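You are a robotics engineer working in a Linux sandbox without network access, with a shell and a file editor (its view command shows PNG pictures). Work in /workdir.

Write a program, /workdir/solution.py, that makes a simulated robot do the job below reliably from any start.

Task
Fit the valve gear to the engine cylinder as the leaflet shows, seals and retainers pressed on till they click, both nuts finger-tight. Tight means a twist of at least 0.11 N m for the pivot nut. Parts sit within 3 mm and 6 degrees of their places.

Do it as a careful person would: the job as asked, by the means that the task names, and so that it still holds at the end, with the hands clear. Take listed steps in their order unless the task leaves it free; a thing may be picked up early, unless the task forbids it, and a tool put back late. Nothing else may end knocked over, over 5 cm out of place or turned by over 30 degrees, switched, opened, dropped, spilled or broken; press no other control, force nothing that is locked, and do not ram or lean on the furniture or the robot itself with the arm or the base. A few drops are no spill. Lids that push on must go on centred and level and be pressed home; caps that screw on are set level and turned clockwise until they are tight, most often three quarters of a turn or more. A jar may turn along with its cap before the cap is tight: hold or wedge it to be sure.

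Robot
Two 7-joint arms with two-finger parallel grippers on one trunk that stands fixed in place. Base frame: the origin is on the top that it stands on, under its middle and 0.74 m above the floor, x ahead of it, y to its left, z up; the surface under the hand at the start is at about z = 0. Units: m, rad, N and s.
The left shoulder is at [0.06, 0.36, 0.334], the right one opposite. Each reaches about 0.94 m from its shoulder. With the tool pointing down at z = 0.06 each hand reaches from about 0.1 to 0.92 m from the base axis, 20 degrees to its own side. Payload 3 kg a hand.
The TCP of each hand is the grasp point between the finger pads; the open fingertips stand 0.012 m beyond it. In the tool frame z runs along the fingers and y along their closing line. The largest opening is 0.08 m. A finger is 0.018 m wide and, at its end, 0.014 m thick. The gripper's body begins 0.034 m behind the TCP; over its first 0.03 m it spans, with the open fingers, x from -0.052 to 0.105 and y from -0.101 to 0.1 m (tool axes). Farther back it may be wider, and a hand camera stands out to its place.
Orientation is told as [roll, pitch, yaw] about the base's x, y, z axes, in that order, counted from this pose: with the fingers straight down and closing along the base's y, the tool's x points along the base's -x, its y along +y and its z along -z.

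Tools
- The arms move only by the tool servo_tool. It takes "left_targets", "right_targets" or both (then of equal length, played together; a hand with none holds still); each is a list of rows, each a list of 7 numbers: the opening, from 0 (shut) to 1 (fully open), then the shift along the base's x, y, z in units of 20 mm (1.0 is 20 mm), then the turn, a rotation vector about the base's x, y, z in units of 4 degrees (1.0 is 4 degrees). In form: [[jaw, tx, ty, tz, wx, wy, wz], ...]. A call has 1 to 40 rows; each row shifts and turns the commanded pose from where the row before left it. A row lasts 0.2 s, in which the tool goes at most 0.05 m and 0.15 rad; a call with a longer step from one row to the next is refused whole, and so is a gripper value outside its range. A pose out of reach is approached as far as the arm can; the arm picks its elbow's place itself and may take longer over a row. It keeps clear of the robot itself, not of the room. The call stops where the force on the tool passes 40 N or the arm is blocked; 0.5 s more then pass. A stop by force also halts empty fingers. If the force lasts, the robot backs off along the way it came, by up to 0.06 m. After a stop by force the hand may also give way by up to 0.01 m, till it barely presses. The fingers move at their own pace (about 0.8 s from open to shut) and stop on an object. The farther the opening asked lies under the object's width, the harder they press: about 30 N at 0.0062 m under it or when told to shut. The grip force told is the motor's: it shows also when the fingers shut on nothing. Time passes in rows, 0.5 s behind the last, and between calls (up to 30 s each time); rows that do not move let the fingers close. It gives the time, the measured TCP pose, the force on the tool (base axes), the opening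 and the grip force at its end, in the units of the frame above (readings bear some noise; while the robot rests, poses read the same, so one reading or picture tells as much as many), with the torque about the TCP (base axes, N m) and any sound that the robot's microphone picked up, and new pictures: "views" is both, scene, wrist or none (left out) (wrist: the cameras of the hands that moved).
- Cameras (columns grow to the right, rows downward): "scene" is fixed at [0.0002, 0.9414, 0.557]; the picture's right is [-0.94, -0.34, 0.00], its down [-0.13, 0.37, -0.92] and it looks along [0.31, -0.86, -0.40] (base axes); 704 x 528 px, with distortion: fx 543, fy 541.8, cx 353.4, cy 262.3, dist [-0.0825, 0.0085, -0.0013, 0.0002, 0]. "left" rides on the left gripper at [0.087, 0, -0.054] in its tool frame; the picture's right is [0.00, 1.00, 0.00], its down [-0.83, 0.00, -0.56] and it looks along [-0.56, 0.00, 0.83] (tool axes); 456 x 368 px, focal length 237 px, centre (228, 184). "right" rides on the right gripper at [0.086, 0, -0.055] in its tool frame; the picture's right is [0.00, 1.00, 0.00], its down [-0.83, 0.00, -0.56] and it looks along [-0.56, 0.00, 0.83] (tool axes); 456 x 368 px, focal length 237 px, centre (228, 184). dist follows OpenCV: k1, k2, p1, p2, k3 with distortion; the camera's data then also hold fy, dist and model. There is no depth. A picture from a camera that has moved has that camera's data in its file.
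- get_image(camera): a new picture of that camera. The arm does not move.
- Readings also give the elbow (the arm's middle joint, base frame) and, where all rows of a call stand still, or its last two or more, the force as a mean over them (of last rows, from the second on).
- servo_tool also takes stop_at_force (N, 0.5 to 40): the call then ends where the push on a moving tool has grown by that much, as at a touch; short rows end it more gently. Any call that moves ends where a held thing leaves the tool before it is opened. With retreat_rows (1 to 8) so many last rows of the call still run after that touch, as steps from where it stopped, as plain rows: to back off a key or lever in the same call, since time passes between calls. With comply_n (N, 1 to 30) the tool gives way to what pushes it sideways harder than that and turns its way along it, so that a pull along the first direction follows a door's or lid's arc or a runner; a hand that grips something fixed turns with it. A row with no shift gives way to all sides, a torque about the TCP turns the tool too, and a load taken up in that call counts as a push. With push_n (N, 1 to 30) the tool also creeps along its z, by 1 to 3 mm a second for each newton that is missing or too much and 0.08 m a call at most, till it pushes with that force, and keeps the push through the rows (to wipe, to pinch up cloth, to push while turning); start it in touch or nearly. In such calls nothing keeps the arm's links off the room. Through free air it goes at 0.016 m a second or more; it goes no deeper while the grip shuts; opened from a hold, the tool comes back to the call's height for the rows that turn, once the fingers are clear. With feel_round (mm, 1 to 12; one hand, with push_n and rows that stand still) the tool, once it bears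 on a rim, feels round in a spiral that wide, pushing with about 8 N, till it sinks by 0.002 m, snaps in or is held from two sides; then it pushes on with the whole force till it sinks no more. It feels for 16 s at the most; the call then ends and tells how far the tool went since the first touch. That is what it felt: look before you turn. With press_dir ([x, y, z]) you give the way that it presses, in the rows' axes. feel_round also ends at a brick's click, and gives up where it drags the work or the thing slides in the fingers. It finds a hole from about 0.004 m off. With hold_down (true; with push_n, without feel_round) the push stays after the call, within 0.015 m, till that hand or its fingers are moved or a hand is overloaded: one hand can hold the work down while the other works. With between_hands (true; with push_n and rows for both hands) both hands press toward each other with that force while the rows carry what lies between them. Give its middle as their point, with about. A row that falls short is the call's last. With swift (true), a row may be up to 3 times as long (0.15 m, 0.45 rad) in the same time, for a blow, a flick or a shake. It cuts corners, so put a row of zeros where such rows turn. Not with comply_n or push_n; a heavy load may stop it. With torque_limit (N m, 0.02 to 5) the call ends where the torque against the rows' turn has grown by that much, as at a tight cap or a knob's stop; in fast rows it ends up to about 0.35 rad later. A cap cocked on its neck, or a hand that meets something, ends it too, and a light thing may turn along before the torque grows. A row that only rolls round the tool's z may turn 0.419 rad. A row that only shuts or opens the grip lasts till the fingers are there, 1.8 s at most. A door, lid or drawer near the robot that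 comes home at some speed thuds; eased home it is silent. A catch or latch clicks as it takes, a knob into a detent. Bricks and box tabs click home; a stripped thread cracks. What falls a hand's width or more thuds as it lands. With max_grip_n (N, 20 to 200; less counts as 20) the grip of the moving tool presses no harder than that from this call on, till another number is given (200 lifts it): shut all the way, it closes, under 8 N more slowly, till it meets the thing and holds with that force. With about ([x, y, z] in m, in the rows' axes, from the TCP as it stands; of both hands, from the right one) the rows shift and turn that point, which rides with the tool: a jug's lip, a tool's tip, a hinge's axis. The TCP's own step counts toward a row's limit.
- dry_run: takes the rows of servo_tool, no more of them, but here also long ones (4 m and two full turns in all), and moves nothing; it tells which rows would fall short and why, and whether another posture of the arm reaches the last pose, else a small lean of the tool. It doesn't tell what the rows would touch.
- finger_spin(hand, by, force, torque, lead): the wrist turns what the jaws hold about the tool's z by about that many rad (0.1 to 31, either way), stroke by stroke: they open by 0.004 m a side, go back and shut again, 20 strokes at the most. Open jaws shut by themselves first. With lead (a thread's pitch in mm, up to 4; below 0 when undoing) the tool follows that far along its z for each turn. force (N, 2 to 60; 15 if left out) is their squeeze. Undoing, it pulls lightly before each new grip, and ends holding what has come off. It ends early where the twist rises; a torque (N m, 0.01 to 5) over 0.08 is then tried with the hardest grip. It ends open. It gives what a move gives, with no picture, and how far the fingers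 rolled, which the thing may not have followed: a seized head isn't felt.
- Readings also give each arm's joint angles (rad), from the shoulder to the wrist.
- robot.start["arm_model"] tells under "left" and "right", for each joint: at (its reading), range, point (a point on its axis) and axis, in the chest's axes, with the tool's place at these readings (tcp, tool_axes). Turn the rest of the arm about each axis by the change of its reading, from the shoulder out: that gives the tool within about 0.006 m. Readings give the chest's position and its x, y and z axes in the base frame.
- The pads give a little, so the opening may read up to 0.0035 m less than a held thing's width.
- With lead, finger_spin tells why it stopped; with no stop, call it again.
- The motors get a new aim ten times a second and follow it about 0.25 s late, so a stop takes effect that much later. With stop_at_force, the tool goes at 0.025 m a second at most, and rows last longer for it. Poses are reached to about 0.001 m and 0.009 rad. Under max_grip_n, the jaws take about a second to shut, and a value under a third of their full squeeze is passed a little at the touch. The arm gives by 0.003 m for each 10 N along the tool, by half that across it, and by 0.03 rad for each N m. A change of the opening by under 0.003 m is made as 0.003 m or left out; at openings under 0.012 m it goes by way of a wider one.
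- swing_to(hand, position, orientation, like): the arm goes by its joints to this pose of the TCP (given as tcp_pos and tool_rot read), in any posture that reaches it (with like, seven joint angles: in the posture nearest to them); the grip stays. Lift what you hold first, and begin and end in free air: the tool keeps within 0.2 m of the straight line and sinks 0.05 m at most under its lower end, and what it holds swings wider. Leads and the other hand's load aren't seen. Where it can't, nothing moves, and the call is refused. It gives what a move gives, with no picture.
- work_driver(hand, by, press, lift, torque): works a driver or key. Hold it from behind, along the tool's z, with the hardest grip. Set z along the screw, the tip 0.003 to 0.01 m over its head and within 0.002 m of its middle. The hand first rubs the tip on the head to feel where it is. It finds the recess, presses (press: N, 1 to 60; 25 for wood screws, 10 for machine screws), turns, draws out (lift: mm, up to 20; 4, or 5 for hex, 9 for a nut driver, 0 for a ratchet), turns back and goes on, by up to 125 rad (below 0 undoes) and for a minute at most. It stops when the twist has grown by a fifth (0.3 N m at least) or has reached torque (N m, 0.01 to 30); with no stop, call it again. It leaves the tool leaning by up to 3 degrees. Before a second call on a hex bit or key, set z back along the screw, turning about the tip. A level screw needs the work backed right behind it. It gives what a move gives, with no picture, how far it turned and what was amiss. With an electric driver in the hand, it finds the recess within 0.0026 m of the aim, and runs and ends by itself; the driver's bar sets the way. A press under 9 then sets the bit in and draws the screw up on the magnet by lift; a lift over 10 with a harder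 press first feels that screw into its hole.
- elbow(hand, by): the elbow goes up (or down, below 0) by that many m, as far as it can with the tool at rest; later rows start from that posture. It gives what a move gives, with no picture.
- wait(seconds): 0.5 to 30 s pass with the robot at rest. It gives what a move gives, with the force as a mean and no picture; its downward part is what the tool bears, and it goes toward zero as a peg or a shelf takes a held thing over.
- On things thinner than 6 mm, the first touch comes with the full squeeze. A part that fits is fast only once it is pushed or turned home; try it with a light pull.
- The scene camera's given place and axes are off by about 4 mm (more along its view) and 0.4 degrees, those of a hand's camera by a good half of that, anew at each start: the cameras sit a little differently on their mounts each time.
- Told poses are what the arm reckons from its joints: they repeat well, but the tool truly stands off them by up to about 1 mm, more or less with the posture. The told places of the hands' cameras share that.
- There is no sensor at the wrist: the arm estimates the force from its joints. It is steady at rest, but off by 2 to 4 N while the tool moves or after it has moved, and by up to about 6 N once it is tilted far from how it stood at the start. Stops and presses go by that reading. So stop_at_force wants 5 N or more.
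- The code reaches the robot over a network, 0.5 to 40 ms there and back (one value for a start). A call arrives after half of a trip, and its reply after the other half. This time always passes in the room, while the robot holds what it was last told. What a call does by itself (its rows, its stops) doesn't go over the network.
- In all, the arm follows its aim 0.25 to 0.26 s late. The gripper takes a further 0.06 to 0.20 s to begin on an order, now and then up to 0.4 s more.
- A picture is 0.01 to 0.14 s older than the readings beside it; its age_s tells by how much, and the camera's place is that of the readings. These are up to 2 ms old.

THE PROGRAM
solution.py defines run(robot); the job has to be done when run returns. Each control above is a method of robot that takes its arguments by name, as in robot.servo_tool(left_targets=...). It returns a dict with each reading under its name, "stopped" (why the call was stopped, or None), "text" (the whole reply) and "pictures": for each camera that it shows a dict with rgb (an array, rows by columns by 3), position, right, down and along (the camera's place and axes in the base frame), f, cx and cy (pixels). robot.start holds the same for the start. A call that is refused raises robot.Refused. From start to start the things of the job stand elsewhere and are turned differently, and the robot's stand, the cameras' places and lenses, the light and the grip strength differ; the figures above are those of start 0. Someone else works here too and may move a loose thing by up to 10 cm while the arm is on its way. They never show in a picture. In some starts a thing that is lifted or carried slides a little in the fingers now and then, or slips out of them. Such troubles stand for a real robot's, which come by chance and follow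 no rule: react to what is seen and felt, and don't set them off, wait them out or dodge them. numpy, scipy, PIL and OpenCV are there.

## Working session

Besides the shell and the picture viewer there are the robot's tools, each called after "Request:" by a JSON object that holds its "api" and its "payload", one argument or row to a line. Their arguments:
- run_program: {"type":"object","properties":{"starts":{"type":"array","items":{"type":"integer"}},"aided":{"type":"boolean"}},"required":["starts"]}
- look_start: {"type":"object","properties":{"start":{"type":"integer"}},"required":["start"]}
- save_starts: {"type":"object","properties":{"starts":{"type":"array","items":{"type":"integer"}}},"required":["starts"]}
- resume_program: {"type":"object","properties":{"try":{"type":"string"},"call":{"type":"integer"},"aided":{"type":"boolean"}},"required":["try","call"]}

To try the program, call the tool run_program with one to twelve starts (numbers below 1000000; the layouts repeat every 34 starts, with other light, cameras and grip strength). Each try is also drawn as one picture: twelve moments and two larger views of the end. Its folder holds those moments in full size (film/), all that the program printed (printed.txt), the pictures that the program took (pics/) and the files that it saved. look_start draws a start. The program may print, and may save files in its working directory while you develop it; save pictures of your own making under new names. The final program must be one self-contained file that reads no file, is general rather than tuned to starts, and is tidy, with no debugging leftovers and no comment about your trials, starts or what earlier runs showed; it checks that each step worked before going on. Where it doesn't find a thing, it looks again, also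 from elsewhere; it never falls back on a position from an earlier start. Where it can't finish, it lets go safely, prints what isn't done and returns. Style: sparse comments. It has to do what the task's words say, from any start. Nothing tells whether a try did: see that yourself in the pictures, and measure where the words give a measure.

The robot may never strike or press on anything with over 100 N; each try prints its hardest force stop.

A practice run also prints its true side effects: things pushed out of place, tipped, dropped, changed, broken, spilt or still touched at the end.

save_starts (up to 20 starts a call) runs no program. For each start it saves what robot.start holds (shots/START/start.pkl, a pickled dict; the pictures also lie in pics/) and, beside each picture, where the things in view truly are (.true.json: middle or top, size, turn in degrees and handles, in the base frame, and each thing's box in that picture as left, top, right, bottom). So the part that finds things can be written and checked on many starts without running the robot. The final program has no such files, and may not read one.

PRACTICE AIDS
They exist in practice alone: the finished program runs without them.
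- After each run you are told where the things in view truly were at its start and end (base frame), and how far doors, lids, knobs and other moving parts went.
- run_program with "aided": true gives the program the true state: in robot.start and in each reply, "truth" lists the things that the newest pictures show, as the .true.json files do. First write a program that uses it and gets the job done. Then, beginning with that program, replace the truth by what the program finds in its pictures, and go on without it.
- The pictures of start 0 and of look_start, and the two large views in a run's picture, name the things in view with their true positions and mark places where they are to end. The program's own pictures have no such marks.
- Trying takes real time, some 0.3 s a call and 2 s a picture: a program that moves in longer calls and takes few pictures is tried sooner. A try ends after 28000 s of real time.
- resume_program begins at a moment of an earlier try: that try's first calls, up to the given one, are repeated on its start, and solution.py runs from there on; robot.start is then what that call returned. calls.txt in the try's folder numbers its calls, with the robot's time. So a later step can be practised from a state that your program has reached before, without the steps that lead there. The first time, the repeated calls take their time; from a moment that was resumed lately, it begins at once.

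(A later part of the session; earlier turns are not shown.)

```bash
cd /workdir && cat src/40_arm.py src/45_sight.py
```

```text
# Folded out to the arm's own side, with the shoulder's bulge turned away from the work.
HOME = np.array([0.8, -0.45, -1.6, 1.95, -0.45, 1.2, -0.8])


class Arm:
    """One arm; fix corrects its camera's mount, and engine is where this arm finds the engine."""

    def __init__(self, robot, name):
        self.robot, self.name, self.jaw = robot, name, WIDEST
        self.fix, self.engine, self.load, self.heard, self.shaft = Pose(), None, None, "", []
        self.read(robot.start)
        self.aim = self.pose
        self.mount = self.pose.inverse() @ camera_pose(robot.start["pictures"][name])
        self.body = Body(robot.start, name, self.pose)
        self.parked = self.body.solid(HOME)

    def read(self, reply):
        roll, pitch, yaw = reply[self.name + "_tool_rot"]
        self.pose = Pose(reply[self.name + "_tcp_pos"], attitude(yaw, pitch, roll))
        self.opening = reply[self.name + "_grip_width"]
        self.joints = np.array(reply[self.name + "_joint angles"])
        self.stopped = reply.get("stopped") or ""
        self.heard += str(reply.get("heard", ""))
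        return reply

    def check_load(self):
        if self.load and ("left the tool" in self.stopped or self.opening < 0.002):
            self.load = None
            raise Lost("a part slipped out of the fingers")

    def rows(self, poses):
        return [[self.jaw / WIDEST, *((after.p - before.p) / 0.02).tolist(),
                 *(turn_of(after.R @ before.R.T) / np.radians(4)).tolist()]
                for before, after in zip([self.aim, *poses], poses)]

    def reaches(self, poses):
        return "short" not in self.robot.dry_run(**{self.name + "_targets": self.rows(poses)})["text"]

    def play(self, poses, **options):
        """Takes one row to each of the poses; tells whether the arm went through them all."""
        for first in range(0, len(poses), 40):
            batch = poses[first:first + 40]
            reply = self.read(self.robot.servo_tool(**{self.name + "_targets": self.rows(batch)}, **options))
            cut_short = self.stopped or "out of reach" in reply["text"]
            if "row's line" in self.stopped:
                way = unit(batch[-1].p - self.aim.p)
                self.aim = self.aim.shifted(way * (way @ (self.pose.p - self.aim.p)))
            else:
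                self.aim = self.pose if cut_short or "push_n" in options else batch[-1]
            self.check_load()
            if cut_short:
                return False
        return True

    def move(self, *targets, step=0.04, **options):
        poses = [self.aim]
        for target in targets:
            poses += between(poses[-1], target, step)
        return self.play(poses[1:], **options)

    def go(self, *targets, **options):
        """A move that must not meet anything."""
        if not self.move(*targets, **options) or norm(self.pose.p - self.aim.p) > 0.005:
            raise Trouble("the hand did not get through")

    def sink(self, depth, force, step=0.001):
        """Goes straight down; tells whether that force stopped it on the way."""
        return not self.move(self.aim.raised(-depth), step=step, stop_at_force=force)

    def swing(self, joints, pose=None):
        pose = pose or self.body.forward(joints)[0]
        angles = Rotation.from_matrix(pose.R @ FINGERS_DOWN).as_euler("xyz")
        self.shaft = []
        self.read(self.robot.swing_to(hand=self.name, position=pose.p.tolist(),
                                      orientation=angles.tolist(), like=joints.tolist()))
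        self.aim = self.pose if self.stopped or norm(self.pose.p - pose.p) > 0.005 else pose
        self.check_load()
        if self.stopped:
            raise Trouble("the arm was stopped on its way")

    def withdraw(self):
        """Goes back up the way by which the hand came down."""
        places = np.array([pose.p for pose in self.shaft[::-1]]).reshape(-1, 3)
        above = places[places[:, 2] > self.aim.p[2] + 0.005]
        if len(above):
            here = [np.interp(self.aim.p[2], places[:, 2], column) for column in places.T]
            offset = (self.aim.p - here) * (1, 1, 0)
            self.move(self.aim.raised(0.005), *[Pose(place + offset, self.aim.R) for place in above], step=0.025)

    def spin(self, **options):
        reply = self.read(self.robot.finger_spin(hand=self.name, **options))
        self.aim, self.jaw = self.pose, self.opening
        return abs(reply["fingers rolled"])

    def settle(self, pose):
        """Comes down on the pose, anew till the arm sticks close enough to it."""
        aim = pose
        self.move(aim, step=0.005)
        for _ in range(5):
            miss = (pose.p - self.pose.p) * (1, 1, 0)
            if norm(miss) < 0.00035:
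                break
            aim = aim.shifted(0.5 * miss)
            self.move(aim.raised(0.004), aim, step=0.002)

    def grip(self, width):
        self.jaw = float(np.clip(width, 0, WIDEST))
        self.play([self.aim])

    def let_go(self, room):
        self.load = None
        self.grip(self.opening + room)

    def look(self):
        return View(self.robot.get_image(camera=self.name)["pictures"][self.name], self)


def sight_thing(thing, views, sway=0.003, twist=0.15, tilt=1e-6, lift=0.0007):
    """The part with its pose refined, and how well each picture's edges bear that out."""
    kind, middle = thing.kind, thing.middle

    def pose(values):
        axes = turn(*values[3:]) @ thing.pose.R
        return Pose(middle + values[:3] - axes @ kind.middle, axes)

    values, support = fit_edges(kind.shape, views, lambda values, view: view.camera.inverse() @ pose(values),
                                np.zeros(6), (sway, sway, lift, tilt, tilt, twist), search=True)
    return Thing(kind, pose(values)), support


def overlap(thing, view, spill=1.0):
    """How well the part's paints cover its outline in the picture, and nothing more."""
    kind = thing.kind
    hulls = [thing.pose(hull) for hull in kind.shape.hulls]
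    labels = np.zeros(view.clear.shape, np.uint8)
    for index in np.argsort([-norm(hull.mean(0) - view.camera.p) for hull in hulls]):
        corners = cv2.convexHull(np.int32(8 * np.clip(view.project(hulls[index]), -2000, 2000)))
        cv2.fillConvexPoly(labels, corners, int(index % len(kind.paints)) + 1, shift=3)
    around = (cv2.dilate(labels, np.ones((17, 17))) > 0) & (labels == 0)
    met = spilt = 0.0
    for label, name in enumerate(kind.paints, 1):
        paint = view.paints[name] * view.clear
        met, spilt = met + paint[labels == label].sum(), spilt + paint[around].sum()
    return met / (view.clear[labels > 0].sum() + spill * spilt + 10)


def judged(thing, views, **leeway):
    thing, support = sight_thing(thing, views, **leeway)
    return support.mean() + np.mean([overlap(thing, view) for view in views]), thing


def ways_to_lie(thing, views):
    """For each way in which the part may lie, its merit and its likeliest pose; the best first."""
    kind, ranking, merit = thing.kind, [], operator.itemgetter(0)
    for roll in kind.rolls:
        if kind in (ROD, ROCKER):
            yaws = thing.pose.yaw + np.array([0, np.pi])
        else:
            yaws = np.arange(0, 6.2, np.pi / 6) if np.sin(roll) > 0.5 else np.arange(0, kind.period + 0.01, 0.36)
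        flat = max((judged(Thing(kind, kind.lying(thing.middle * (1, 1, 0), yaw, roll)), views) for yaw in yaws),
                   key=merit)
        options = [flat]
        for pitch in (-0.5, -0.2, 0, 0.2, 0.5):
            guess = kind.lying(flat[1].middle * (1, 1, 0), flat[1].pose.yaw, roll, pitch).raised(0.002)
            score, propped = judged(Thing(kind, guess), views, tilt=0.15, lift=0.003)
            if propped.lowest > -0.002 and propped.pose.R[:, 2] @ flat[1].pose.R[:, 2] < 0.99:
                options.append((score - 0.15, propped))
        ranking.append(max(options, key=merit))
    return sorted(ranking, key=merit, reverse=True)


def sight_load(load, view):
    """The held part with its pose refined, and how well the picture bears that out.

    It is taken to sit as it did, unless the picture plainly shows that it has slid or tilted.
    """
    camera, fits = (view.arm.mount @ view.arm.fix).inverse(), []
    pivot = Pose((load.pose.p[0], 0, 0.006))

    def pose(values):
        return pivot @ Pose.step(values) @ pivot.inverse() @ load.pose

    for spread, search in ((7e-4, 5e-4, 2e-4, 0.003, 0.005, 0.02), False), ((0.002, 5e-4, 0.002, 0.003, 0.08, 0.02), True):
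        values, support = fit_edges(load.kind.shape, [view], lambda values, _: camera @ pose(values),
                                    np.zeros(6), spread, (5, 3, 2, 1.5, 1.5), True, search)
        fits.append((Thing(load.kind, pose(values)), support[0]))
    sight_load.last = fits
    return fits[int(fits[1][1] > fits[0][1] + 0.12)]


def sight_engine(engine, views, fitted):
    def pose(values):
        return engine.shifted(values)

    values, support = fit_edges(engine_shape(fitted), views,
                                lambda values, view: view.camera.inverse() @ pose(values),
                                np.zeros(3), [0.0006] * 3, (3, 2, 1.5, 1.5))
    return pose(values), support


def calibrate(engine, views, fitted=()):
    """The camera's offset on its mount and the engine's pose, from several pictures of it."""
    values, support = fit_edges(
        engine_shape(fitted), views, lambda values, view: (view.told @ Pose.step(values)).inverse() @ Pose.flat(*values[6:]),
        np.r_[np.zeros(6), engine.p, engine.yaw], [0.003] * 3 + [0.005] * 5 + [0.003, 0.02],
        (10, 7, 5, 3, 2, 1.5, 1.5))
    return Pose.step(values), Pose.flat(*values[6:]), support
```

```bash
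cd /workdir && cat src/46_find.py src/50_plan.py
```

```text
def likeliest(views, paint, inside, outside, low, high, yaws, pitch):
    """The three poses at which the points inside best show the paint, and those outside don't."""
    xs, ys = (np.arange(a, b, pitch) for a, b in zip(low, high))
    places = np.stack(np.meshgrid(xs, ys, [0.0], indexing="ij"), -1)
    merit = np.zeros((len(yaws), len(xs), len(ys)))
    for (index, yaw), view in itertools.product(enumerate(yaws), views):
        for points, wanted in ((inside, 1), (outside, 0)):
            pixels = view.project(places + points @ turn(0, 0, yaw).T)
            misfit = np.abs(sample(view.paints[paint], pixels) - wanted)
            merit[index] += np.mean((0.2 + 0.3 * wanted - misfit) * view.sees(pixels), -1)
    peaks = np.argwhere(merit == ndimage.maximum_filter(merit, (3, 9, 9)))
    peaks = sorted(peaks, key=lambda peak: -merit[tuple(peak)])[:3]
    return [Pose.flat(xs[i], ys[j], 0, yaws[k]) for k, i, j in peaks]


def best_placed(shape, views, guesses):
    """The guess, refined, that the pictures bear out best; None if they bear out none."""
    fits = [fit_edges(shape, views, lambda values, view: view.camera.inverse() @ Pose.flat(*values),
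                      (*guess.p, guess.yaw), (0.01, 0.01, 0.001, 0.05), (7, 5, 4, 3, 2, 2)) for guess in guesses]
    values, support = max(fits, key=lambda fit: fit[1].sum())
    return Pose.flat(*values) if support.max() > 0.35 else None


def fence(x, y, z):
    """Points round a rectangle with these half sizes (mm)."""
    points = block(np.linspace(-x, x, 5), np.linspace(-y, y, 5), (z,))
    return points[np.any(np.abs(points[:, :2]) > (0.99 * x * MM, 0.99 * y * MM), 1)]


def find_engine(views):
    guesses = likeliest(views, "pale", np.r_[fence(42, 43, DECK), fence(59, 64, 5)],
                        np.r_[fence(73, 78, 0), fence(90, 95, 0)], (0.2, -0.3), (0.55, 0.6), (-0.1, 0, 0.1), 0.005)
    return best_placed(ENGINE, views, guesses)


def find_holder(views, engine):
    guesses = likeliest(views, "brown", np.r_[fence(24, 40, 41), fence(12, 20, 41)], fence(42, 58, 20),
                        engine.p[:2] - (0.2, 0.36), engine.p[:2] + (0.2, 0.36), (-0.15, 0, 0.15), 0.005)
    return best_placed(HOLDER, views, guesses[:1])


def find_leaflet(views, engine):
    along = np.linspace(-203, 203, 21)
    inside = np.r_[on_leaflet(along, 7), on_leaflet((-203, 203), np.c_[20:200:30])] * MM
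    outside = np.r_[block((-10,), along[::2], (0,)), block((6,), (-280, -250, -235, -222, 222, 235, 250, 280), (5,))]
    guesses = likeliest(views, "pale", inside, outside, engine.p[:2] + (0.09, -0.25), engine.p[:2] + (0.28, 0.3),
                        np.arange(-0.28, 0.29, 0.04), 0.008)
    return best_placed(LEAFLET, views, guesses[:1])


class Chart:
    """The colours just above the bench, as the views agree on them, between two corners."""
    PITCH = 0.0015

    def __init__(self, views, low, high):
        xs, ys = (np.arange(a, b, self.PITCH) for a, b in zip(low, high))
        self.places = np.stack(np.meshgrid(xs, ys, [0.009], indexing="ij"), -1)[:, :, 0]
        total, sums = np.zeros(self.places.shape[:2], np.float32), {}
        for view in views:
            pixels = view.project(self.places)
            weight = np.float32(view.sees(pixels) * (0.3 / norm(self.places - view.camera.p)) ** 3)
            total += weight
            for name, paint in view.paints.items():
                sums[name] = sums.get(name, 0) + weight * sample(paint, pixels)
        self.paints = {name: value / (total + 0.03) for name, value in sums.items()}

    def spots(self, paint, length, width):
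        """Merit, place and direction of the patches of this paint and size (mm)."""
        ticks = np.arange(-(length // 3 + 9), length // 3 + 10) * self.PITCH / MM
        grid = np.stack(np.meshgrid(ticks, ticks, indexing="ij"), -1)
        yaws = np.arange(0, np.pi, width / length / 2) if length > width else [0.0]
        merits = []
        for yaw in yaws:
            local = np.abs(grid @ turn(0, 0, yaw)[:2, :2])
            beyond = norm(np.maximum(local - ((length - width) / 2, 0), 0)) - width / 2
            inside, around = beyond < 0, (beyond > 4) & (beyond < 9)
            merits.append(cv2.filter2D(self.paints[paint], -1, inside / inside.sum() - 1.3 * around / around.sum()))
        merit, best = np.max(merits, 0), np.argmax(merits, 0)
        peaks = np.argwhere((merit > 0.25) & (merit == ndimage.maximum_filter(merit, 13)))
        return [(merit[i, j], self.places[i, j] * (1, 1, 0), yaws[best[i, j]]) for i, j in peaks]

    def clutter(self, known):
        """Balls over what is neither wood nor one of the known things; wide patches count as tall."""
        foreign = ndimage.binary_opening(self.paints["any"] > 0.7, iterations=2)
        cells = np.argwhere(foreign)
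        for thing in known:
            near = cdist(self.places[foreign], thing.solid[:, :3]).min(1, initial=1) < 0.03
            foreign[tuple(cells[near].T)] = False
            cells = cells[~near]
        labels, count = ndimage.label(ndimage.binary_dilation(foreign, iterations=5))
        pieces = [np.zeros((0, 4))]
        for label in range(1, count + 1):
            points = self.places[::4, ::4][(foreign & (labels == label))[::4, ::4]]
            tall = len(points) and np.ptp(points, axis=0).max() > 0.07
            pieces += [balls(points + lift * UP, 0.005) for lift in ((0, 0.03, 0.06, 0.095) if tall else (0, 0.012))]
        return np.vstack(pieces)


FREE_AIR = 0.18
LEAST_GAP = 0.002
NEAREST_ENGINE = 0.28


def crowding(gap):
    return 0.02 * (max(0.0, 0.012 - gap) / MM) ** 2


class Bench:
    """What is known of the things round the robot."""

    def __init__(self):
        self.engine = self.holder = self.leaflet = None
        self.loose, self.fitted, self.clutter = [], [], np.zeros((0, 4))

    def free(self, kind):
        return [side for side in SIDES if (kind, side) not in self.fitted]

    def fixtures(self):
        pieces = TRUNK_PIECES + [moved(kind.solid, self.engine @ kind.place(side)) for kind, side in self.fitted]
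        for some, pose in (ENGINE_PIECES, self.engine), (HOLDER_PIECES, self.holder), (LEAFLET_PIECES, self.leaflet):
            pieces += [moved(piece, pose) for piece in some if pose]
        return pieces

    def solid(self, but=None):
        room = ROOM + (self.engine.p[0] if self.engine else NEAREST_ENGINE, 0, 0, 0)
        return np.vstack([room, self.clutter, *self.fixtures()]
                         + [thing.solid for thing in self.loose if thing is not but])


LEANS = -0.55, 0.9


def setting_lean(load):
    """The hand's lean at which the held part is best set down, and how far off its rest it is then."""
    sine, _, cosine = load.pose.R[:, 2] * (1, 1, -1)
    wanted = np.arctan2(sine, cosine)
    if load.kind is ROD:
        wanted -= np.copysign(np.pi / 2, wanted + 0.2)
    lean = np.clip(wanted, *LEANS)
    rise = (attitude(0, lean) @ load.pose.R)[2, 2]
    return lean, np.arcsin(min(abs(rise), 1)) if load.kind is ROD else np.arccos(np.clip(rise, -1, 1))


class Grasp:
    """A way to take a thing; load is the thing in the tool's frame once the fingers are shut.

    The hand may stand turned by skew and shifted across its fingers, which then draw the thing in.
    """

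    def __init__(self, thing, tcp, yaw, lean, skew=0.0, across=0.0):
        kind, axes = thing.kind, attitude(yaw, lean)
        self.width = np.ptp(thing.pose(kind.corners) @ axes[:, 1])
        self.opening = round(min(self.width + 0.013 + 2 * abs(across) + 0.04 * abs(skew), WIDEST), 3)
        fingers, rest = hand_depth(axes, self.opening)
        tcp = tcp + UP * max(0.0, thing.lowest + max(fingers + 0.001, rest + 0.004) - tcp[2])
        self.load = Thing(kind, kind.squared(Pose(tcp, axes).inverse() @ thing.pose))
        self.tool = Pose(tcp + turn(0, 0, yaw + skew)[:, 1] * across, attitude(yaw + skew, lean))
        self.cost = 3 * abs(skew) + 40 * abs(across) + (2 * abs(lean) if thing.upright else 0.0)
        self.direct, self.arm, self.joints, self.path = False, None, None, None


def plain_grasps(thing):
    """Grasps in which the part can be fitted."""
    kind = thing.kind
    if thing.upright:
        period = np.pi if kind is ROCKER else kind.period or np.pi / 12
        for yaw, lean in itertools.product(np.arange(0, 6.28, period), (0, 0.25, -0.3, 0.5) if kind is ROD else (0,)):
            yield Grasp(thing, thing.pose(kind.hold * UP), thing.pose.yaw + yaw, lean)
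    elif kind is ROD:
        for way, lean in itertools.product((1, -1), (0.9, 0.8)):
            along = way * thing.pose.R[:, 2]
            yield Grasp(thing, thing.middle - 0.06 * along, np.arctan2(-along[1], -along[0]), lean)


def other_grasps(thing, count=3000):
    """Grasps that serve to set a part upright, or to bring it out of a tight place."""
    kind, chance, up = thing.kind, np.random.default_rng(1), thing.pose.R[:, 2]
    tipped = kind is not ROCKER and abs(up[2]) < 0.99
    heading = np.arctan2(up[1], up[0]) if tipped else thing.pose.yaw
    for _ in range(count):
        along, across, skew = chance.uniform(-1, 1, 3) * (chance.random(3) < 0.55)
        lean, quarters = np.clip(chance.uniform(-0.7, 1.1), *LEANS), chance.integers(4)
        if kind is ROD and quarters % 2:
            continue
        if kind is ROCKER or tipped:
            yaw, skew = heading + quarters * np.pi / 2, skew * (0.15 if quarters % 2 else 0.5 * (kind is ROCKER))
        else:
            yaw, skew = chance.uniform(0, 2 * np.pi), 0.0
        along *= 0.022 if kind in (ROCKER, ROD) and quarters % 2 == 0 else 0.004
        axes = attitude(yaw, lean)
        spare = max(WIDEST - 0.014 - np.ptp(thing.pose(kind.corners) @ axes[:, 1]) - 0.04 * abs(skew), 0)
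        tcp = thing.pose(kind.waist) - 0.006 * axes[:, 2] + along * turn(0, 0, yaw)[:, 0]
        grasp = Grasp(thing, tcp, yaw, lean, skew, across * spare / 2)
        grasp.cost += 40 * abs(along) + 5 * max(setting_lean(grasp.load)[1] - 0.15, 0)
        yield grasp


def descent(tool, top, shift=(0.0, 0.0)):
    """Poses from the height top down to the tool's pose; higher up they stand off by the shift."""
    lifts = [lift for lift in (0.2, 0.14, 0.09, 0.06, 0.035, 0.015, 0.0) if tool.p[2] + lift < top - 0.02]
    return [tool.shifted(np.r_[np.clip((lift - 0.035) / 0.12, 0, 1) * np.array(shift), lift])
            for lift in [top - tool.p[2]] + lifts]


def travel_height(kind=None):
    return FREE_AIR + 0.025 + max(kind.hold if kind else 0.0, 0.02)


class Planner:
    def __init__(self, bench, arms):
        self.bench, self.arms, self.barred = bench, arms, []

    def other(self, arm):
        return self.arms[1 - self.arms.index(arm)]

    def obstacles(self, arm, but=None):
        return np.r_[self.bench.solid(but), self.other(arm).parked]

    def leeway(self, arm, joints, solid):
        """How far the arm and its load keep off the things, and above the highest of them."""
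        tool = arm.body.forward(joints)[0]
        gaps = [hand_gap(tool, WIDEST, solid), arm.body.links_gap(joints, solid),
                tool.p[2] - max(hand_depth(tool.R, WIDEST)) - FREE_AIR + 0.01]
        if arm.load:
            load = moved(arm.load.solid[::3], tool)
            gaps += [gap_between(load, solid), np.min(load[:, 2] - load[:, 3]) - FREE_AIR + 0.01]
        return min(gaps)

    def way(self, arm, start, end, solid, least, splits=2):
        """Postures through which the arm swings freely to the end, or None."""
        first, last = arm.body.forward(start)[0].p, arm.body.forward(end)[0].p
        for share in (0.5, 0.25, 0.75, 0.12, 0.38, 0.62, 0.88, 0.05, 0.95):
            joints = start + share * (end - start)
            bulge = arm.body.forward(joints)[0].p - first - share * (last - first)
            if norm(bulge) > 0.15 or bulge[2] < -0.04 or self.leeway(arm, joints, solid) < least:
                break
        else:
            return [end]
        middle = (start + end) / 2
        bent = arm.body.forward(middle)[0]
        for lift, straight in itertools.product((0.01, 0.08, 0.16), (0.5, 1, 0, 1.4)) if splits else ():
            place = bent.p + straight * ((first + last) / 2 - bent.p)
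            place[2] = (first[2] + last[2]) / 2 + lift
            via = arm.body.solve(Pose(place, bent.R), middle, rounds=30)
            if via is not None and self.leeway(arm, via, solid) > least + 0.005:
                there = self.way(arm, start, via, solid, least, splits - 1)
                onward = there and self.way(arm, via, end, solid, least, splits - 1)
                if onward:
                    return there + onward
        return None

    def viewpoint(self, arms, target, ranges, yaws, leans):
        """The first of these ways to aim a camera at the target that is open: arm, path and posture."""
        engine = self.bench.engine and self.bench.engine.inverse()
        solids = {arm: self.obstacles(arm) for arm in arms}
        for distance, lean, yaw, arm in itertools.product(ranges, leans, yaws, arms):
            axes = attitude(yaw, lean)
            eye = target - distance * axes @ arm.mount.R[:, 2]
            tool = Pose(eye - axes @ arm.mount.p, axes)
            if engine and target[2] < 0.05 and ENGINE.hides(engine([target]), engine(eye))[0]:
                continue
            path = descent(tool, travel_height()) if tool.p[2] < travel_height() - 0.02 else [tool]
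            joints, cost = self.route(arm, path, WIDEST, solids[arm])
            if cost < 1.0:
                return arm, path, joints
        return None

    def route(self, arm, poses, opening, solid):
        """The posture to start from and the cost of going through the poses."""
        if any(other is arm and norm(tool.p - poses[-1].p) + 0.1 * norm(turn_of(tool.R @ poses[-1].R.T)) < 0.015
               for other, tool in self.barred):
            return None, np.inf
        near_hand, gap = np.r_[solid, arm.body.stand], np.inf
        for pose in poses[::-1]:
            gap = min(gap, hand_gap(pose, opening, near_hand))
            if gap < LEAST_GAP:
                return None, np.inf
        joints, strain = arm.body.route(poses, solid)
        return joints, strain + crowding(gap)

    def fitting(self, arm, load, side):
        """The best turn of a held part on its post, with the posture above it and the cost."""
        kind, held, solid, options = load.kind, load.pose, self.obstacles(arm), []
        for yaw in (0.0,) if kind is ROCKER else (0.0, np.pi):
            tool = self.bench.engine @ kind.place(side) @ Pose.flat(0, 0, 0, yaw) @ held.inverse()
            joints, cost = arm.body.route(descent(tool, travel_height(kind)), solid)
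            if abs(tool.R[2, 0]) > 0.1 and hand_gap(tool, kind.width + 0.005, solid) < 0:
                cost = np.inf
            options.append((yaw, joints, cost + 0.6 * (tool.R[0, 0] > 0)))
        return min(options, key=lambda option: option[2])

    def roomy(self, thing, grasps):
        """The grasps that leave the hand room, each after the least that it can cost."""
        solid = np.vstack([self.bench.solid(thing)] + [arm.body.stand for arm in self.arms])
        solid = solid[norm(solid[:, :3] - thing.middle) < 0.33 + solid[:, 3]]
        options = []
        for grasp in grasps:
            if hand_gap(grasp.tool, grasp.opening, solid[::9]) > LEAST_GAP:
                gap = hand_gap(grasp.tool, grasp.opening, solid)
                if gap > LEAST_GAP:
                    eye = grasp.tool.raised(0.035)(self.arms[0].mount.p)
                    local = self.bench.engine.inverse()
                    grasp.cost += 3 * ENGINE.hides(local([thing.middle]), local(eye))[0]
                    options.append((grasp.cost + crowding(gap) + 0.1 * grasp.tool.R[0, 0], grasp))
        return sorted(options, key=lambda option: option[0])

    def direct_grasp(self, thing, side, busy):
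        """The cheapest grasp in which the arm can go on to fit the part, or None."""
        options = self.roomy(thing, plain_grasps(thing))
        best, least, fittings = None, 3.5, {}
        for arm in sorted(self.arms, key=lambda arm: arm is not busy):
            solid = self.obstacles(arm, thing)
            for bound, grasp in options:
                key = arm.name, *grasp.load.pose.R.round(2).flat
                if key not in fittings:
                    fittings[key] = self.fitting(arm, grasp.load, side)[2]
                extra = fittings[key] + 0.3 * (arm is not busy)
                if bound + extra + 0.3 < least:
                    path = descent(grasp.tool, travel_height(thing.kind))
                    joints, cost = self.route(arm, path, grasp.opening, solid)
                    if grasp.cost + cost + extra < least:
                        best, least = grasp, grasp.cost + cost + extra
                        best.direct, best.arm, best.joints, best.path = True, arm, joints, path
        return best

    def any_grasp(self, thing):
        """The cheapest grasp from which the part can be set down better, or None."""
        options = self.roomy(thing, other_grasps(thing))
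        base = min((arm.body.shoulder for arm in self.arms), key=lambda at: norm(at - thing.middle))
        outward = unit((thing.middle - base) * (1, 1, 0))
        shifts = [(0, 0)] + [(0.11 * turn(0, 0, angle) @ outward)[:2] for angle in (0, 0.9, -0.9)]
        solids = {arm: self.obstacles(arm, thing) for arm in self.arms}
        best, least = None, np.inf
        for bound, grasp in options[:30] + options[30::max(1, len(options) // 80)]:
            if bound + 0.5 > least:
                break
            for arm, solid in solids.items():
                if self.route(arm, [grasp.tool], grasp.opening, solid)[0] is None:
                    continue
                for shift in shifts:
                    path = descent(grasp.tool, travel_height(thing.kind), shift)
                    joints, cost = self.route(arm, path, grasp.opening, solid)
                    cost += grasp.cost + 3 * np.hypot(*shift)
                    if cost < least:
                        best, least = grasp, cost
                        best.arm, best.joints, best.path = arm, joints, path
                    if cost < bound + 0.8:
                        break
        return best

    def staging(self, arm, side):
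        """Where to set the held part down for a better grasp: the path, its posture and the part there."""
        load, kind, solid = arm.load, arm.load.kind, self.obstacles(arm)
        things = np.r_[solid[solid[:, 3] < 1], arm.body.stand]
        low = things[things[:, 2] - things[:, 3] < 0.04]
        tall = things[(things[:, 2] + things[:, 3] > 0.045) & (things[:, 2] < 0.2)]
        spots = self.bench.engine(block(range(-200, 141, 20), range(-340, 301, 20), (0,)))
        room = np.minimum(*[np.min(cdist(spots[:, :2], some[:, :2]) - some[:, 3], 1) / wanted
                            for some, wanted in ((low, 0.04 + kind.patch[0] * MM / 2), (tall, 0.13))])
        reach = np.min([norm((spots - each.body.shoulder)[:, :2]) for each in self.arms], 0)
        merit = np.minimum(room, 1.1) - 0.3 * norm(spots - arm.pose.p) - 5 * np.maximum(0.33 - reach, 0)
        lean, options = setting_lean(load)[0], []
        for share, spot in itertools.product((1, 0.75, 0.4), spots[np.argsort(-merit)[:60:3]]):
            outward = spot - arm.body.shoulder
            for yaw in np.arctan2(outward[1], outward[0]) + np.array([0, 0.8, -0.8, 1.57, -1.57, 2.4, -2.4, np.pi]):
                axes = attitude(yaw, share * lean)
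                tool = kind.standing(spot, axes @ load.pose.R) @ load.pose.inverse()
                fingers, rest = hand_depth(axes, arm.opening + 0.012)
                tool = tool.raised(max(0.0, spot[2] + max(fingers, rest + 0.003) - tool.p[2]))
                path = descent(tool, travel_height(kind))
                joints, cost = self.route(arm, path, arm.opening + 0.012, solid)
                if cost > 0.8 or gap_between(moved(load.solid, tool), low) < 0.015:
                    continue
                thing = Thing(kind, kind.fallen(spot, tool.R @ load.pose.R))
                options.append((path, joints, thing))
                if len(options) > 20 or not (thing.upright or kind is ROD) or self.direct_grasp(thing, side, arm):
                    return options[0 if len(options) > 20 else -1]
        return options[0] if options else None
```

```bash
cd /workdir && cat src/55_scout.py src/60_job.py
```

```text
ALL_ROUND = np.array([0, 0.6, -0.6, 1.3, -1.3, 2.2, -2.2, 3.1])
SURVEY = [(-0.13, 0.25), (0.13, 0.25), (0.13, 0), (-0.13, 0), (-0.13, -0.25), (0.13, -0.25)]
OUTSKIRTS = [(0.3, -0.3), (0.05, -0.5), (-0.22, -0.4), (-0.24, -0.05), (0, -0.12), (0, 0.13), (-0.2, 0.3), (0.15, 0.36)]


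class Scout:
    """Moves the arms through free air and keeps the knowledge of the bench up to date."""

    def __init__(self, robot):
        self.arms = [Arm(robot, "left"), Arm(robot, "right")]
        self.bench = Bench()
        self.planner = Planner(self.bench, self.arms)
        self.busy = self.arms[1]
        self.views = [View(robot.start["pictures"][arm.name], arm) for arm in self.arms]
        self.doubted = []

    def travel(self, arm, joints, path=()):
        """Swings the arm to the head of the path, once the other one is out of the way."""
        if arm is not self.busy:
            self.travel(self.busy, HOME)
            self.busy = arm
        other = self.planner.other(arm)
        solid = np.r_[self.bench.solid(), other.body.solid(other.joints)]
        least = min(0.01, *[self.planner.leeway(arm, end, solid) - 0.003 for end in (arm.joints, joints)])
        stops = self.planner.way(arm, arm.joints, joints, solid, least)
        try:
            if not stops:
                raise Trouble("no free way for the arm")
            for via in stops[:-1]:
                arm.swing(via)
            arm.swing(joints, *path[:1])
            if path[1:] and not arm.reaches(path[1:]):
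                raise Trouble("the arm can't get down there")
        except (Trouble, arm.robot.Refused) as trouble:
            if path and not isinstance(trouble, Lost):
                self.planner.barred.append((arm, path[-1]))
            raise
        arm.shaft = path

    def visit(self, target, ranges, yaws, leans, arms=None):
        """A list with a picture of the target from the first open viewpoint, if there is one."""
        for _ in range(3):
            found = self.planner.viewpoint(arms or sorted(self.arms, key=lambda arm: arm is not self.busy),
                                           target, ranges, yaws, leans)
            if not found:
                break
            arm, path, joints = found
            self.calibrate(arm)
            try:
                self.travel(arm, joints, path)
            except (Trouble, arm.robot.Refused) as trouble:
                say('  visit', trouble)
                continue
            if arm.jaw < WIDEST:
                arm.grip(WIDEST)
            if path[1:]:
                arm.go(path[-1])
            view = arm.look()
            arm.withdraw()
            return [view]
        return []

    def masked(self, views):
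        pieces = self.bench.fixtures() + [arm.body.stand for arm in self.arms]
        for view, piece in itertools.product(views, pieces):
            view.cover(piece)
        return views

    def find_work(self):
        bench, first, views = self.bench, self.views, []
        for count, (x, y) in enumerate([(0.33, 0.35), (0.33, -0.05), (0.4, 0.15), (0.3, 0.5), (0.3, -0.25)]):
            views += self.visit(np.array([x, y, 0]), (0.5, 0.45), (0, 0.4, -0.4), (0.6, 0.4), self.arms[:1])
            if count and views:
                bench.engine = bench.engine or find_engine(views)
            if bench.engine:
                bench.leaflet = find_leaflet(views + first, bench.engine)
                bench.holder = find_holder(views, bench.engine)
            if bench.leaflet:
                break
        if not bench.engine:
            raise Trouble("the engine is not to be seen")
        self.calibrate(self.arms[0])
        bench.engine = self.arms[0].engine
        self.survey(views)

    def calibrate(self, arm):
        """Learns, once, how the arm's camera sits, from close pictures of the engine."""
        engine, views = self.bench.engine, []
        if arm.engine or not engine:
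            return
        solid = self.planner.obstacles(arm)
        for yaw, lean, roll in ((0, 0.5, 0), (-1, 0.1, 0), (0, 0.1, 0.3), (1, 0.1, 0), (0, 0, 0), (2, 0.1, 0),
                                (-2, 0.1, 0), (0.5, 0.4, -0.2)):
            for extra, back in itertools.product((0, 0.25, -0.25), (0, 0.03)):
                pose = engine @ Pose((0, 0, 0.225), attitude(yaw, lean + extra, roll))
                pose = pose.shifted(turn(0, 0, engine.yaw + yaw) @ (0.035 - back, 0, 0))
                joints, cost = self.planner.route(arm, [pose], WIDEST, solid)
                if cost < 1.0:
                    with contextlib.suppress(Trouble, arm.robot.Refused):
                        self.travel(arm, joints, [pose])
                        if arm.jaw < WIDEST:
                            arm.grip(WIDEST)
                        views.append(arm.look())
                    break
            if len(views) >= 5:
                fix, found, support = calibrate(engine, views, self.bench.fitted)
                say('calib', arm.name, fix.p * 1000, turn_of(fix.R) * 1000, (found.p - engine.p) * 1000, found.yaw * 1000, support)
                if support.mean() > 0.35:
                    arm.fix, arm.engine = fix, found
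                    return
        arm.fix, arm.engine = calibrate(engine, views, self.bench.fitted)[:2] if len(views) > 2 else (Pose(), engine)
        say('calib poor', arm.name, len(views))

    def survey(self, views=(), turned=0.0):
        """Finds the loose parts anew; looks farther afield where some don't show plainly."""
        bench, views = self.bench, list(views)
        for targets in (SURVEY, OUTSKIRTS):
            for x, y in targets:
                views += self.visit(bench.engine((x, y, 0)), (0.33, 0.4), ALL_ROUND + turned, (0.6, 0.35, 0.1, 0.8))
            for view in views:
                view.clear = view.beside_fingers.copy()
            bench.holder = find_holder(views, bench.engine) or bench.holder
            self.views = self.masked(views)
            chart = Chart(views, (0, bench.engine.p[1] - 0.65), bench.engine.p[:2] + (0.4, 0.42))
            bench.loose, merits = [], []
            for kind in SEAL, ROCKER, SPRING, NUT, RETAINER, ROD:
                wanted = len(bench.free(kind))
                found = self.candidates(kind, chart, views)[:wanted]
                bench.loose += [thing for _, thing in found]
                merits += [merit for merit, _ in found] + [0] * (wanted - len(found))
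            bench.clutter = chart.clutter(bench.loose)
            say('survey', len(views), [(t.kind.name[:3], round(float(m), 2), self.off(t)) for t, m in zip(bench.loose, [m for m in merits if m])], len(bench.clutter))
            if min(merits, default=1) > 0.4:
                break

    def candidates(self, kind, chart, views):
        """What may be parts of this kind, with merits; the likeliest first."""
        bench = self.bench
        found = [(merit, Thing(kind, kind.lying(place, yaw + np.pi / 2 * (kind is ROD), kind.rolls[0])))
                 for merit, place, yaw in chart.spots(kind.paints[0], *kind.patch)]
        for y in (-0.024, 0.024) if kind is ROD and bench.holder else ():
            rod, support = sight_thing(Thing(ROD, bench.holder @ Pose((0, y, 0.006))), views, 0.002, 1e-6)
            found.append((2 * np.sort(support)[-3:].mean(), rod))
            say('  rod', np.sort(support)[-4:])
        ranking = []
        for merit, thing in found:
            merit -= 0.35 * (bench.engine.inverse()(thing.middle)[1] < -0.4)
            merit -= 0.2 * sum(other is kind and norm(place - thing.middle) < 0.015 for other, place in self.doubted)
            if not any(gap_between(balls(thing.middle, 0), other.solid) < 0.003 for other in bench.loose):
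                ranking.append((merit, thing))
        return sorted(ranking, key=operator.itemgetter(0), reverse=True)

    def identify(self, thing):
        """Finds out just where and how the part lies, from closer by till that is plain."""
        kind, close, ranking = thing.kind, [], []
        if kind is ROD and thing.upright:
            return
        views = [view for view in self.views if view.sees(view.project(thing.solid[:, :3])).all()]
        views = sorted(views, key=lambda view: norm(view.camera.p - thing.middle))[:3]
        for turned in (0, 1.7, -1.7, None):
            if len(views) > 1:
                if close:
                    chart = Chart(close, thing.middle[:2] - 0.1, thing.middle[:2] + 0.1)
                    others = [other for other in self.bench.loose if other is not thing]
                    spots = [spot for spot in chart.spots(kind.paints[0], *kind.patch)
                             if all(norm((other.middle - spot[1])[:2]) > 0.012 for other in others)]
                    if spots:
                        _, place, yaw = max(spots, key=lambda spot: spot[0] - 2 * norm(spot[1] - thing.middle))
                        thing.pose = kind.lying(place, yaw + np.pi / 2 * (kind is ROD), kind.rolls[0])
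                ranking = ways_to_lie(thing, views)
                say('  lies', len(close), [(rollof(t), round(float(m), 2)) for m, t in ranking], self.off(ranking[0][1]))
                if ranking[0][0] > max(1.1, *[merit + 0.17 for merit, _ in ranking[1:]], 0) and (close or not thing.moved):
                    break
            if turned is not None:
                first = close[0].tool.yaw - np.pi if close else 0
                close += self.masked(self.visit(thing.middle, (0.16, 0.2, 0.25, 0.3), first + turned + ALL_ROUND, (0.3, 0.6, 0)))
                views = close if len(close) > 1 else []
        if not ranking or ranking[0][0] < 0.7:
            self.doubted.append((kind, thing.middle))
            raise Lost(f"no {kind.name} lies where one seemed to")
        thing.pose, thing.moved = ranking[0][1].pose, False
        if thing.upright:
            thing.pose = Pose.flat(*thing.pose.p, thing.pose.yaw)

    def on_post(self, kind, side, views):
        """The part as the views show it on its post, or None."""
        fits, engine = [], views[0].arm.engine
        for height in np.arange(kind.rest, min(kind.entry, kind.rest + 0.04), 0.005):
            for yaw in (0, 0.35, -0.35) if kind is NUT else (0,):
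                guess = Thing(kind, engine @ kind.place(side, height) @ Pose.flat(0, 0, 0, yaw))
                thing, support = sight_thing(guess, views, 0.0007, 0.1, 0.01, 0.002)
                fits.append((support.mean() + np.mean([overlap(thing, view, 0) for view in views]), thing))
        merit, thing = max(fits, key=operator.itemgetter(0))
        say('  on post', kind.name, side, round(merit, 2), (engine @ kind.place(side)).inverse()(thing.pose.p) * 1000, round(np.degrees(wrap(thing.pose.yaw - engine.yaw)), 1), self.off(thing))
        return thing if merit > 0.9 else None


class Job(Scout):
    def pick(self, thing, grasp):
        arm, kind, planned, views = grasp.arm, thing.kind, thing.pose, []
        self.travel(arm, grasp.joints, grasp.path)
        arm.grip(grasp.opening)

        def sight():
            views.extend([arm.look()] if kind is ROD else self.masked([arm.look()]))
            found, support = sight_thing(thing, views, twist=0.1 if kind.period or not thing.upright else 1e-6)
            say('  see', (found.middle - thing.middle) * 1000, support, round(overlap(found, views[-1]), 2), self.off(found))
            thing.pose = found.pose
            return support[-1] + overlap(found, views[-1]) * (kind is not ROD)

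        for pose in grasp.path[1:-2]:
            arm.go(thing.pose @ planned.inverse() @ pose)
            if pose.p[2] - grasp.tool.p[2] < 0.1 and abs(pose.p[2] - grasp.tool.p[2] - 0.06) > 0.01:
                merit = sight()
        if merit < (0.15 if kind is ROD else 0.6):
            raise Lost(f"the {kind.name} is no longer there")
        tool = thing.pose @ planned.inverse() @ grasp.tool
        if hand_gap(tool, grasp.opening, self.bench.solid(thing)) < 0.0005:
            thing.moved = True
            raise Trouble("no room for the fingers")
        if not (arm.move(tool.raised(0.008), step=0.005, stop_at_force=10) and arm.move(tool, step=0.002, stop_at_force=10)):
            self.planner.barred.append((arm, grasp.tool))
            raise Lost("the fingers met something")
        sight()
        offset = arm.pose.inverse()(thing.middle) - grasp.load.middle
        arm.grip(0)
        say('  grip', arm.opening, round(grasp.width, 4), offset * 1000)
        thing.moved = True
        if not -0.0045 < arm.opening - grasp.width < 0.002:
            arm.grip(grasp.opening)
            raise Lost(f"the fingers did not close on the {kind.name}")
        self.bench.loose.remove(thing)
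        arm.load = Thing(kind, grasp.load.pose.shifted(offset * (1, 0, 1)))
        self.check_grip(arm, arm.look())
        arm.withdraw()

    def check_grip(self, arm, view):
        before = arm.load
        arm.load, support = sight_load(before, view)
        say('  load', [((t.middle - before.middle) * 1000, round(np.degrees(setting_lean(t)[0]), 1), round(s, 2)) for t, s in sight_load.last], self.off(Thing(before.kind, arm.pose @ arm.load.pose)))
        return support

    def set_down(self, arm):
        """Puts the held part on a free spot, as nearly upright as the hand allows."""
        staging = self.planner.staging(arm, self.bench.free(arm.load.kind)[0])
        if not staging:
            raise Trouble("no free spot on the bench")
        path, joints, thing = staging
        self.travel(arm, joints, path)
        arm.go(path[-2])
        arm.move(path[-1], step=0.002, stop_at_force=7)
        arm.let_go(0.012)
        thing.moved = True
        self.bench.loose.append(thing)
        arm.withdraw()
        say('  staged', thing.middle * 1000, rollof(thing), self.off(thing))

    def come_above(self, arm, load, side):
        """Brings the hand over the post. Gives the post's foot, turned as the part is to sit on it."""
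        kind, views = load.kind, []
        yaw, joints, _ = self.planner.fitting(arm, load, side)
        if joints is None:
            raise Trouble("the post is out of reach")
        seat = kind.place(side, 0) @ Pose.flat(0, 0, 0, yaw)
        tool = arm.engine @ seat @ load.pose.inverse()
        self.travel(arm, joints, descent(tool.raised(kind.entry), travel_height(kind)))
        for lift in (0.045, 0.012):
            arm.go(tool.raised(kind.entry + lift))
            views.append(arm.look())
            if arm.load:
                views[-1].cover(moved(load.solid + (0, 0, 0, 0.001), views[-1].tool @ load.pose))
        engine, support = sight_engine(arm.engine, views, self.bench.fitted)
        say('  engine', (engine.p - arm.engine.p) * 1000, support)
        if arm.load:
            self.check_grip(arm, views[-1])
        return engine @ seat

    def put_on(self, arm, side):
        """Slides the held part down its post, presses it home and lets go of it."""
        kind = arm.load.kind
        seat = self.come_above(arm, arm.load, side)
        held = arm.load.pose
        if kind is not ROD and abs(setting_lean(arm.load)[0]) > 0.13:
            raise Trouble(f"the {kind.name} sits askew in the fingers")

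        def height():
            return seat.inverse()(arm.pose(held.p))[2]

        for miss in (0, 0), (0.001, 0), (-0.001, 0):
            arm.settle(seat.shifted((*miss, kind.entry + 0.003)) @ held.inverse())
            if kind is NUT:
                arm.sink(0.011, 6)
            elif arm.sink(0.01, 7):
                arm.play([arm.aim] * 2, push_n=10, feel_round=3)
            say('  in', round(height() * 1000 - kind.entry * 1000, 1), arm.stopped[:30], arm.heard)
            if height() < kind.entry - 0.002:
                break
            arm.go(arm.aim.raised(0.006), step=0.003)
        else:
            raise Trouble(f"the {kind.name} does not go on")
        if kind is not NUT:
            if height() > kind.rest + 0.007:
                arm.sink(height() - kind.rest - 0.006, 12, step=0.004)
            say('  down', round(height() * 1000 - kind.rest * 1000, 1), arm.stopped[:30])
            snaps = kind in (SEAL, RETAINER)
            arm.sink(height() - kind.rest + (0.015 if snaps else 0.008), 30 if snaps else 7)
            say('  home', round(height() * 1000 - kind.rest * 1000, 1), arm.stopped[:30], arm.heard)
            arm.let_go(0.006)
        arm.load = None
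        return seat

    def press(self, arm, kind, seat):
        """Presses a seal or retainer down with the fingertips, astride the valve's stem, till it clicks."""
        touch = seat @ Pose((0, 0, kind.rest + kind.height + 0.012), FINGERS_DOWN)
        for _ in range(3):
            if "snap" in arm.heard:
                break
            arm.go(touch.raised(0.007), step=0.005)
            arm.grip(0.009)
            arm.sink(0.023, 38)
            say('  pressed', (arm.pose.p - touch.p) * 1000, arm.heard)
        if arm.jaw < 0.012:
            arm.go(touch.raised(0.007), step=0.005)
            arm.grip(0.02)
        return "snap" in arm.heard

    def tighten(self, arm):
        turned = 0.0
        for _ in range(6):
            turned += arm.spin(by=31, force=15, torque=0.2, lead=1.25)
            say('  spun', round(turned, 1), arm.pose.p[2], arm.stopped[:40])
            if "twist" in arm.stopped:
                return True
        return False

    def finish(self, arm, kind, side, seat):
        """Makes fast the part that the hand has put on, then looks whether it sits."""
        fast = self.tighten(arm) if kind is NUT else kind not in (SEAL, RETAINER) or self.press(arm, kind, seat)
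        arm.go(arm.aim.raised(max(0.03, 0.19 - arm.aim.p[2])), step=0.01)
        arm.grip(0.05)
        views = [arm.look()]
        arm.go(arm.aim.raised(0.05))
        views.append(arm.look())
        arm.withdraw()
        thing = self.on_post(kind, side, views)
        say('  other', self.on_post(kind, -side, views) and 1, fast)
        self.bench.fitted.append((kind, side))

    def fit_one(self, kind, side):
        """Takes a part of the kind and fits it, or else sets it down where it is easier to take."""
        things = sorted((thing for thing in self.bench.loose if thing.kind is kind), key=lambda thing: thing.moved, reverse=True)
        for thing in things:
            self.identify(thing)
            grasp = self.planner.direct_grasp(thing, side, self.busy) or self.planner.any_grasp(thing)
            if grasp:
                break
        else:
            raise Lost(f"no {kind.name} can be taken")
        say(kind.name, side, grasp.arm.name, grasp.direct, (thing.middle - self.bench.engine.p) * 1000, rollof(thing), 'lean %.2f' % np.arcsin(grasp.tool.R[2, 0]))
        arm = grasp.arm
        self.calibrate(arm)
        self.pick(thing, grasp)
        if grasp.direct:
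            arm.heard = ""
            self.finish(arm, kind, side, self.put_on(arm, side))
        else:
            self.set_down(arm)

    def take_stock(self, kind, turned):
        self.survey(turned=turned)

    def fit_pair(self, kind):
        lost = 0
        for _ in range(20):
            if not self.bench.free(kind):
                return
            try:
                self.busy.withdraw()
                if self.busy.load:
                    self.set_down(self.busy)
                elif lost % 2:
                    self.take_stock(kind, 0.9 * (lost // 2))
                    lost += 1
                else:
                    self.fit_one(kind, self.bench.free(kind)[0])
            except (Trouble, self.busy.robot.Refused) as trouble:
                say('TROUBLE', trouble, self.busy.pose.p, self.busy.stopped[:60])
                lost |= isinstance(trouble, Lost)
        raise Trouble(f"the {kind.name} would not go on")

    def clear_off(self):
        """Puts down what the hand still holds and parks the arm."""
        arm = self.busy
        with contextlib.suppress(Trouble, arm.robot.Refused):
            arm.withdraw()
            if arm.load:
                self.set_down(arm)
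            self.travel(arm, HOME)


def run(robot):
    job = Job(robot)
    try:
        job.find_work()
        for kind in KINDS:
            job.fit_pair(kind)
    except (Trouble, robot.Refused) as trouble:
        print("Stopped:", trouble)
    job.clear_off()
    for kind in KINDS:
        if job.bench.free(kind):
            print(f"Not done: {len(job.bench.free(kind))} x {kind.name}")
```

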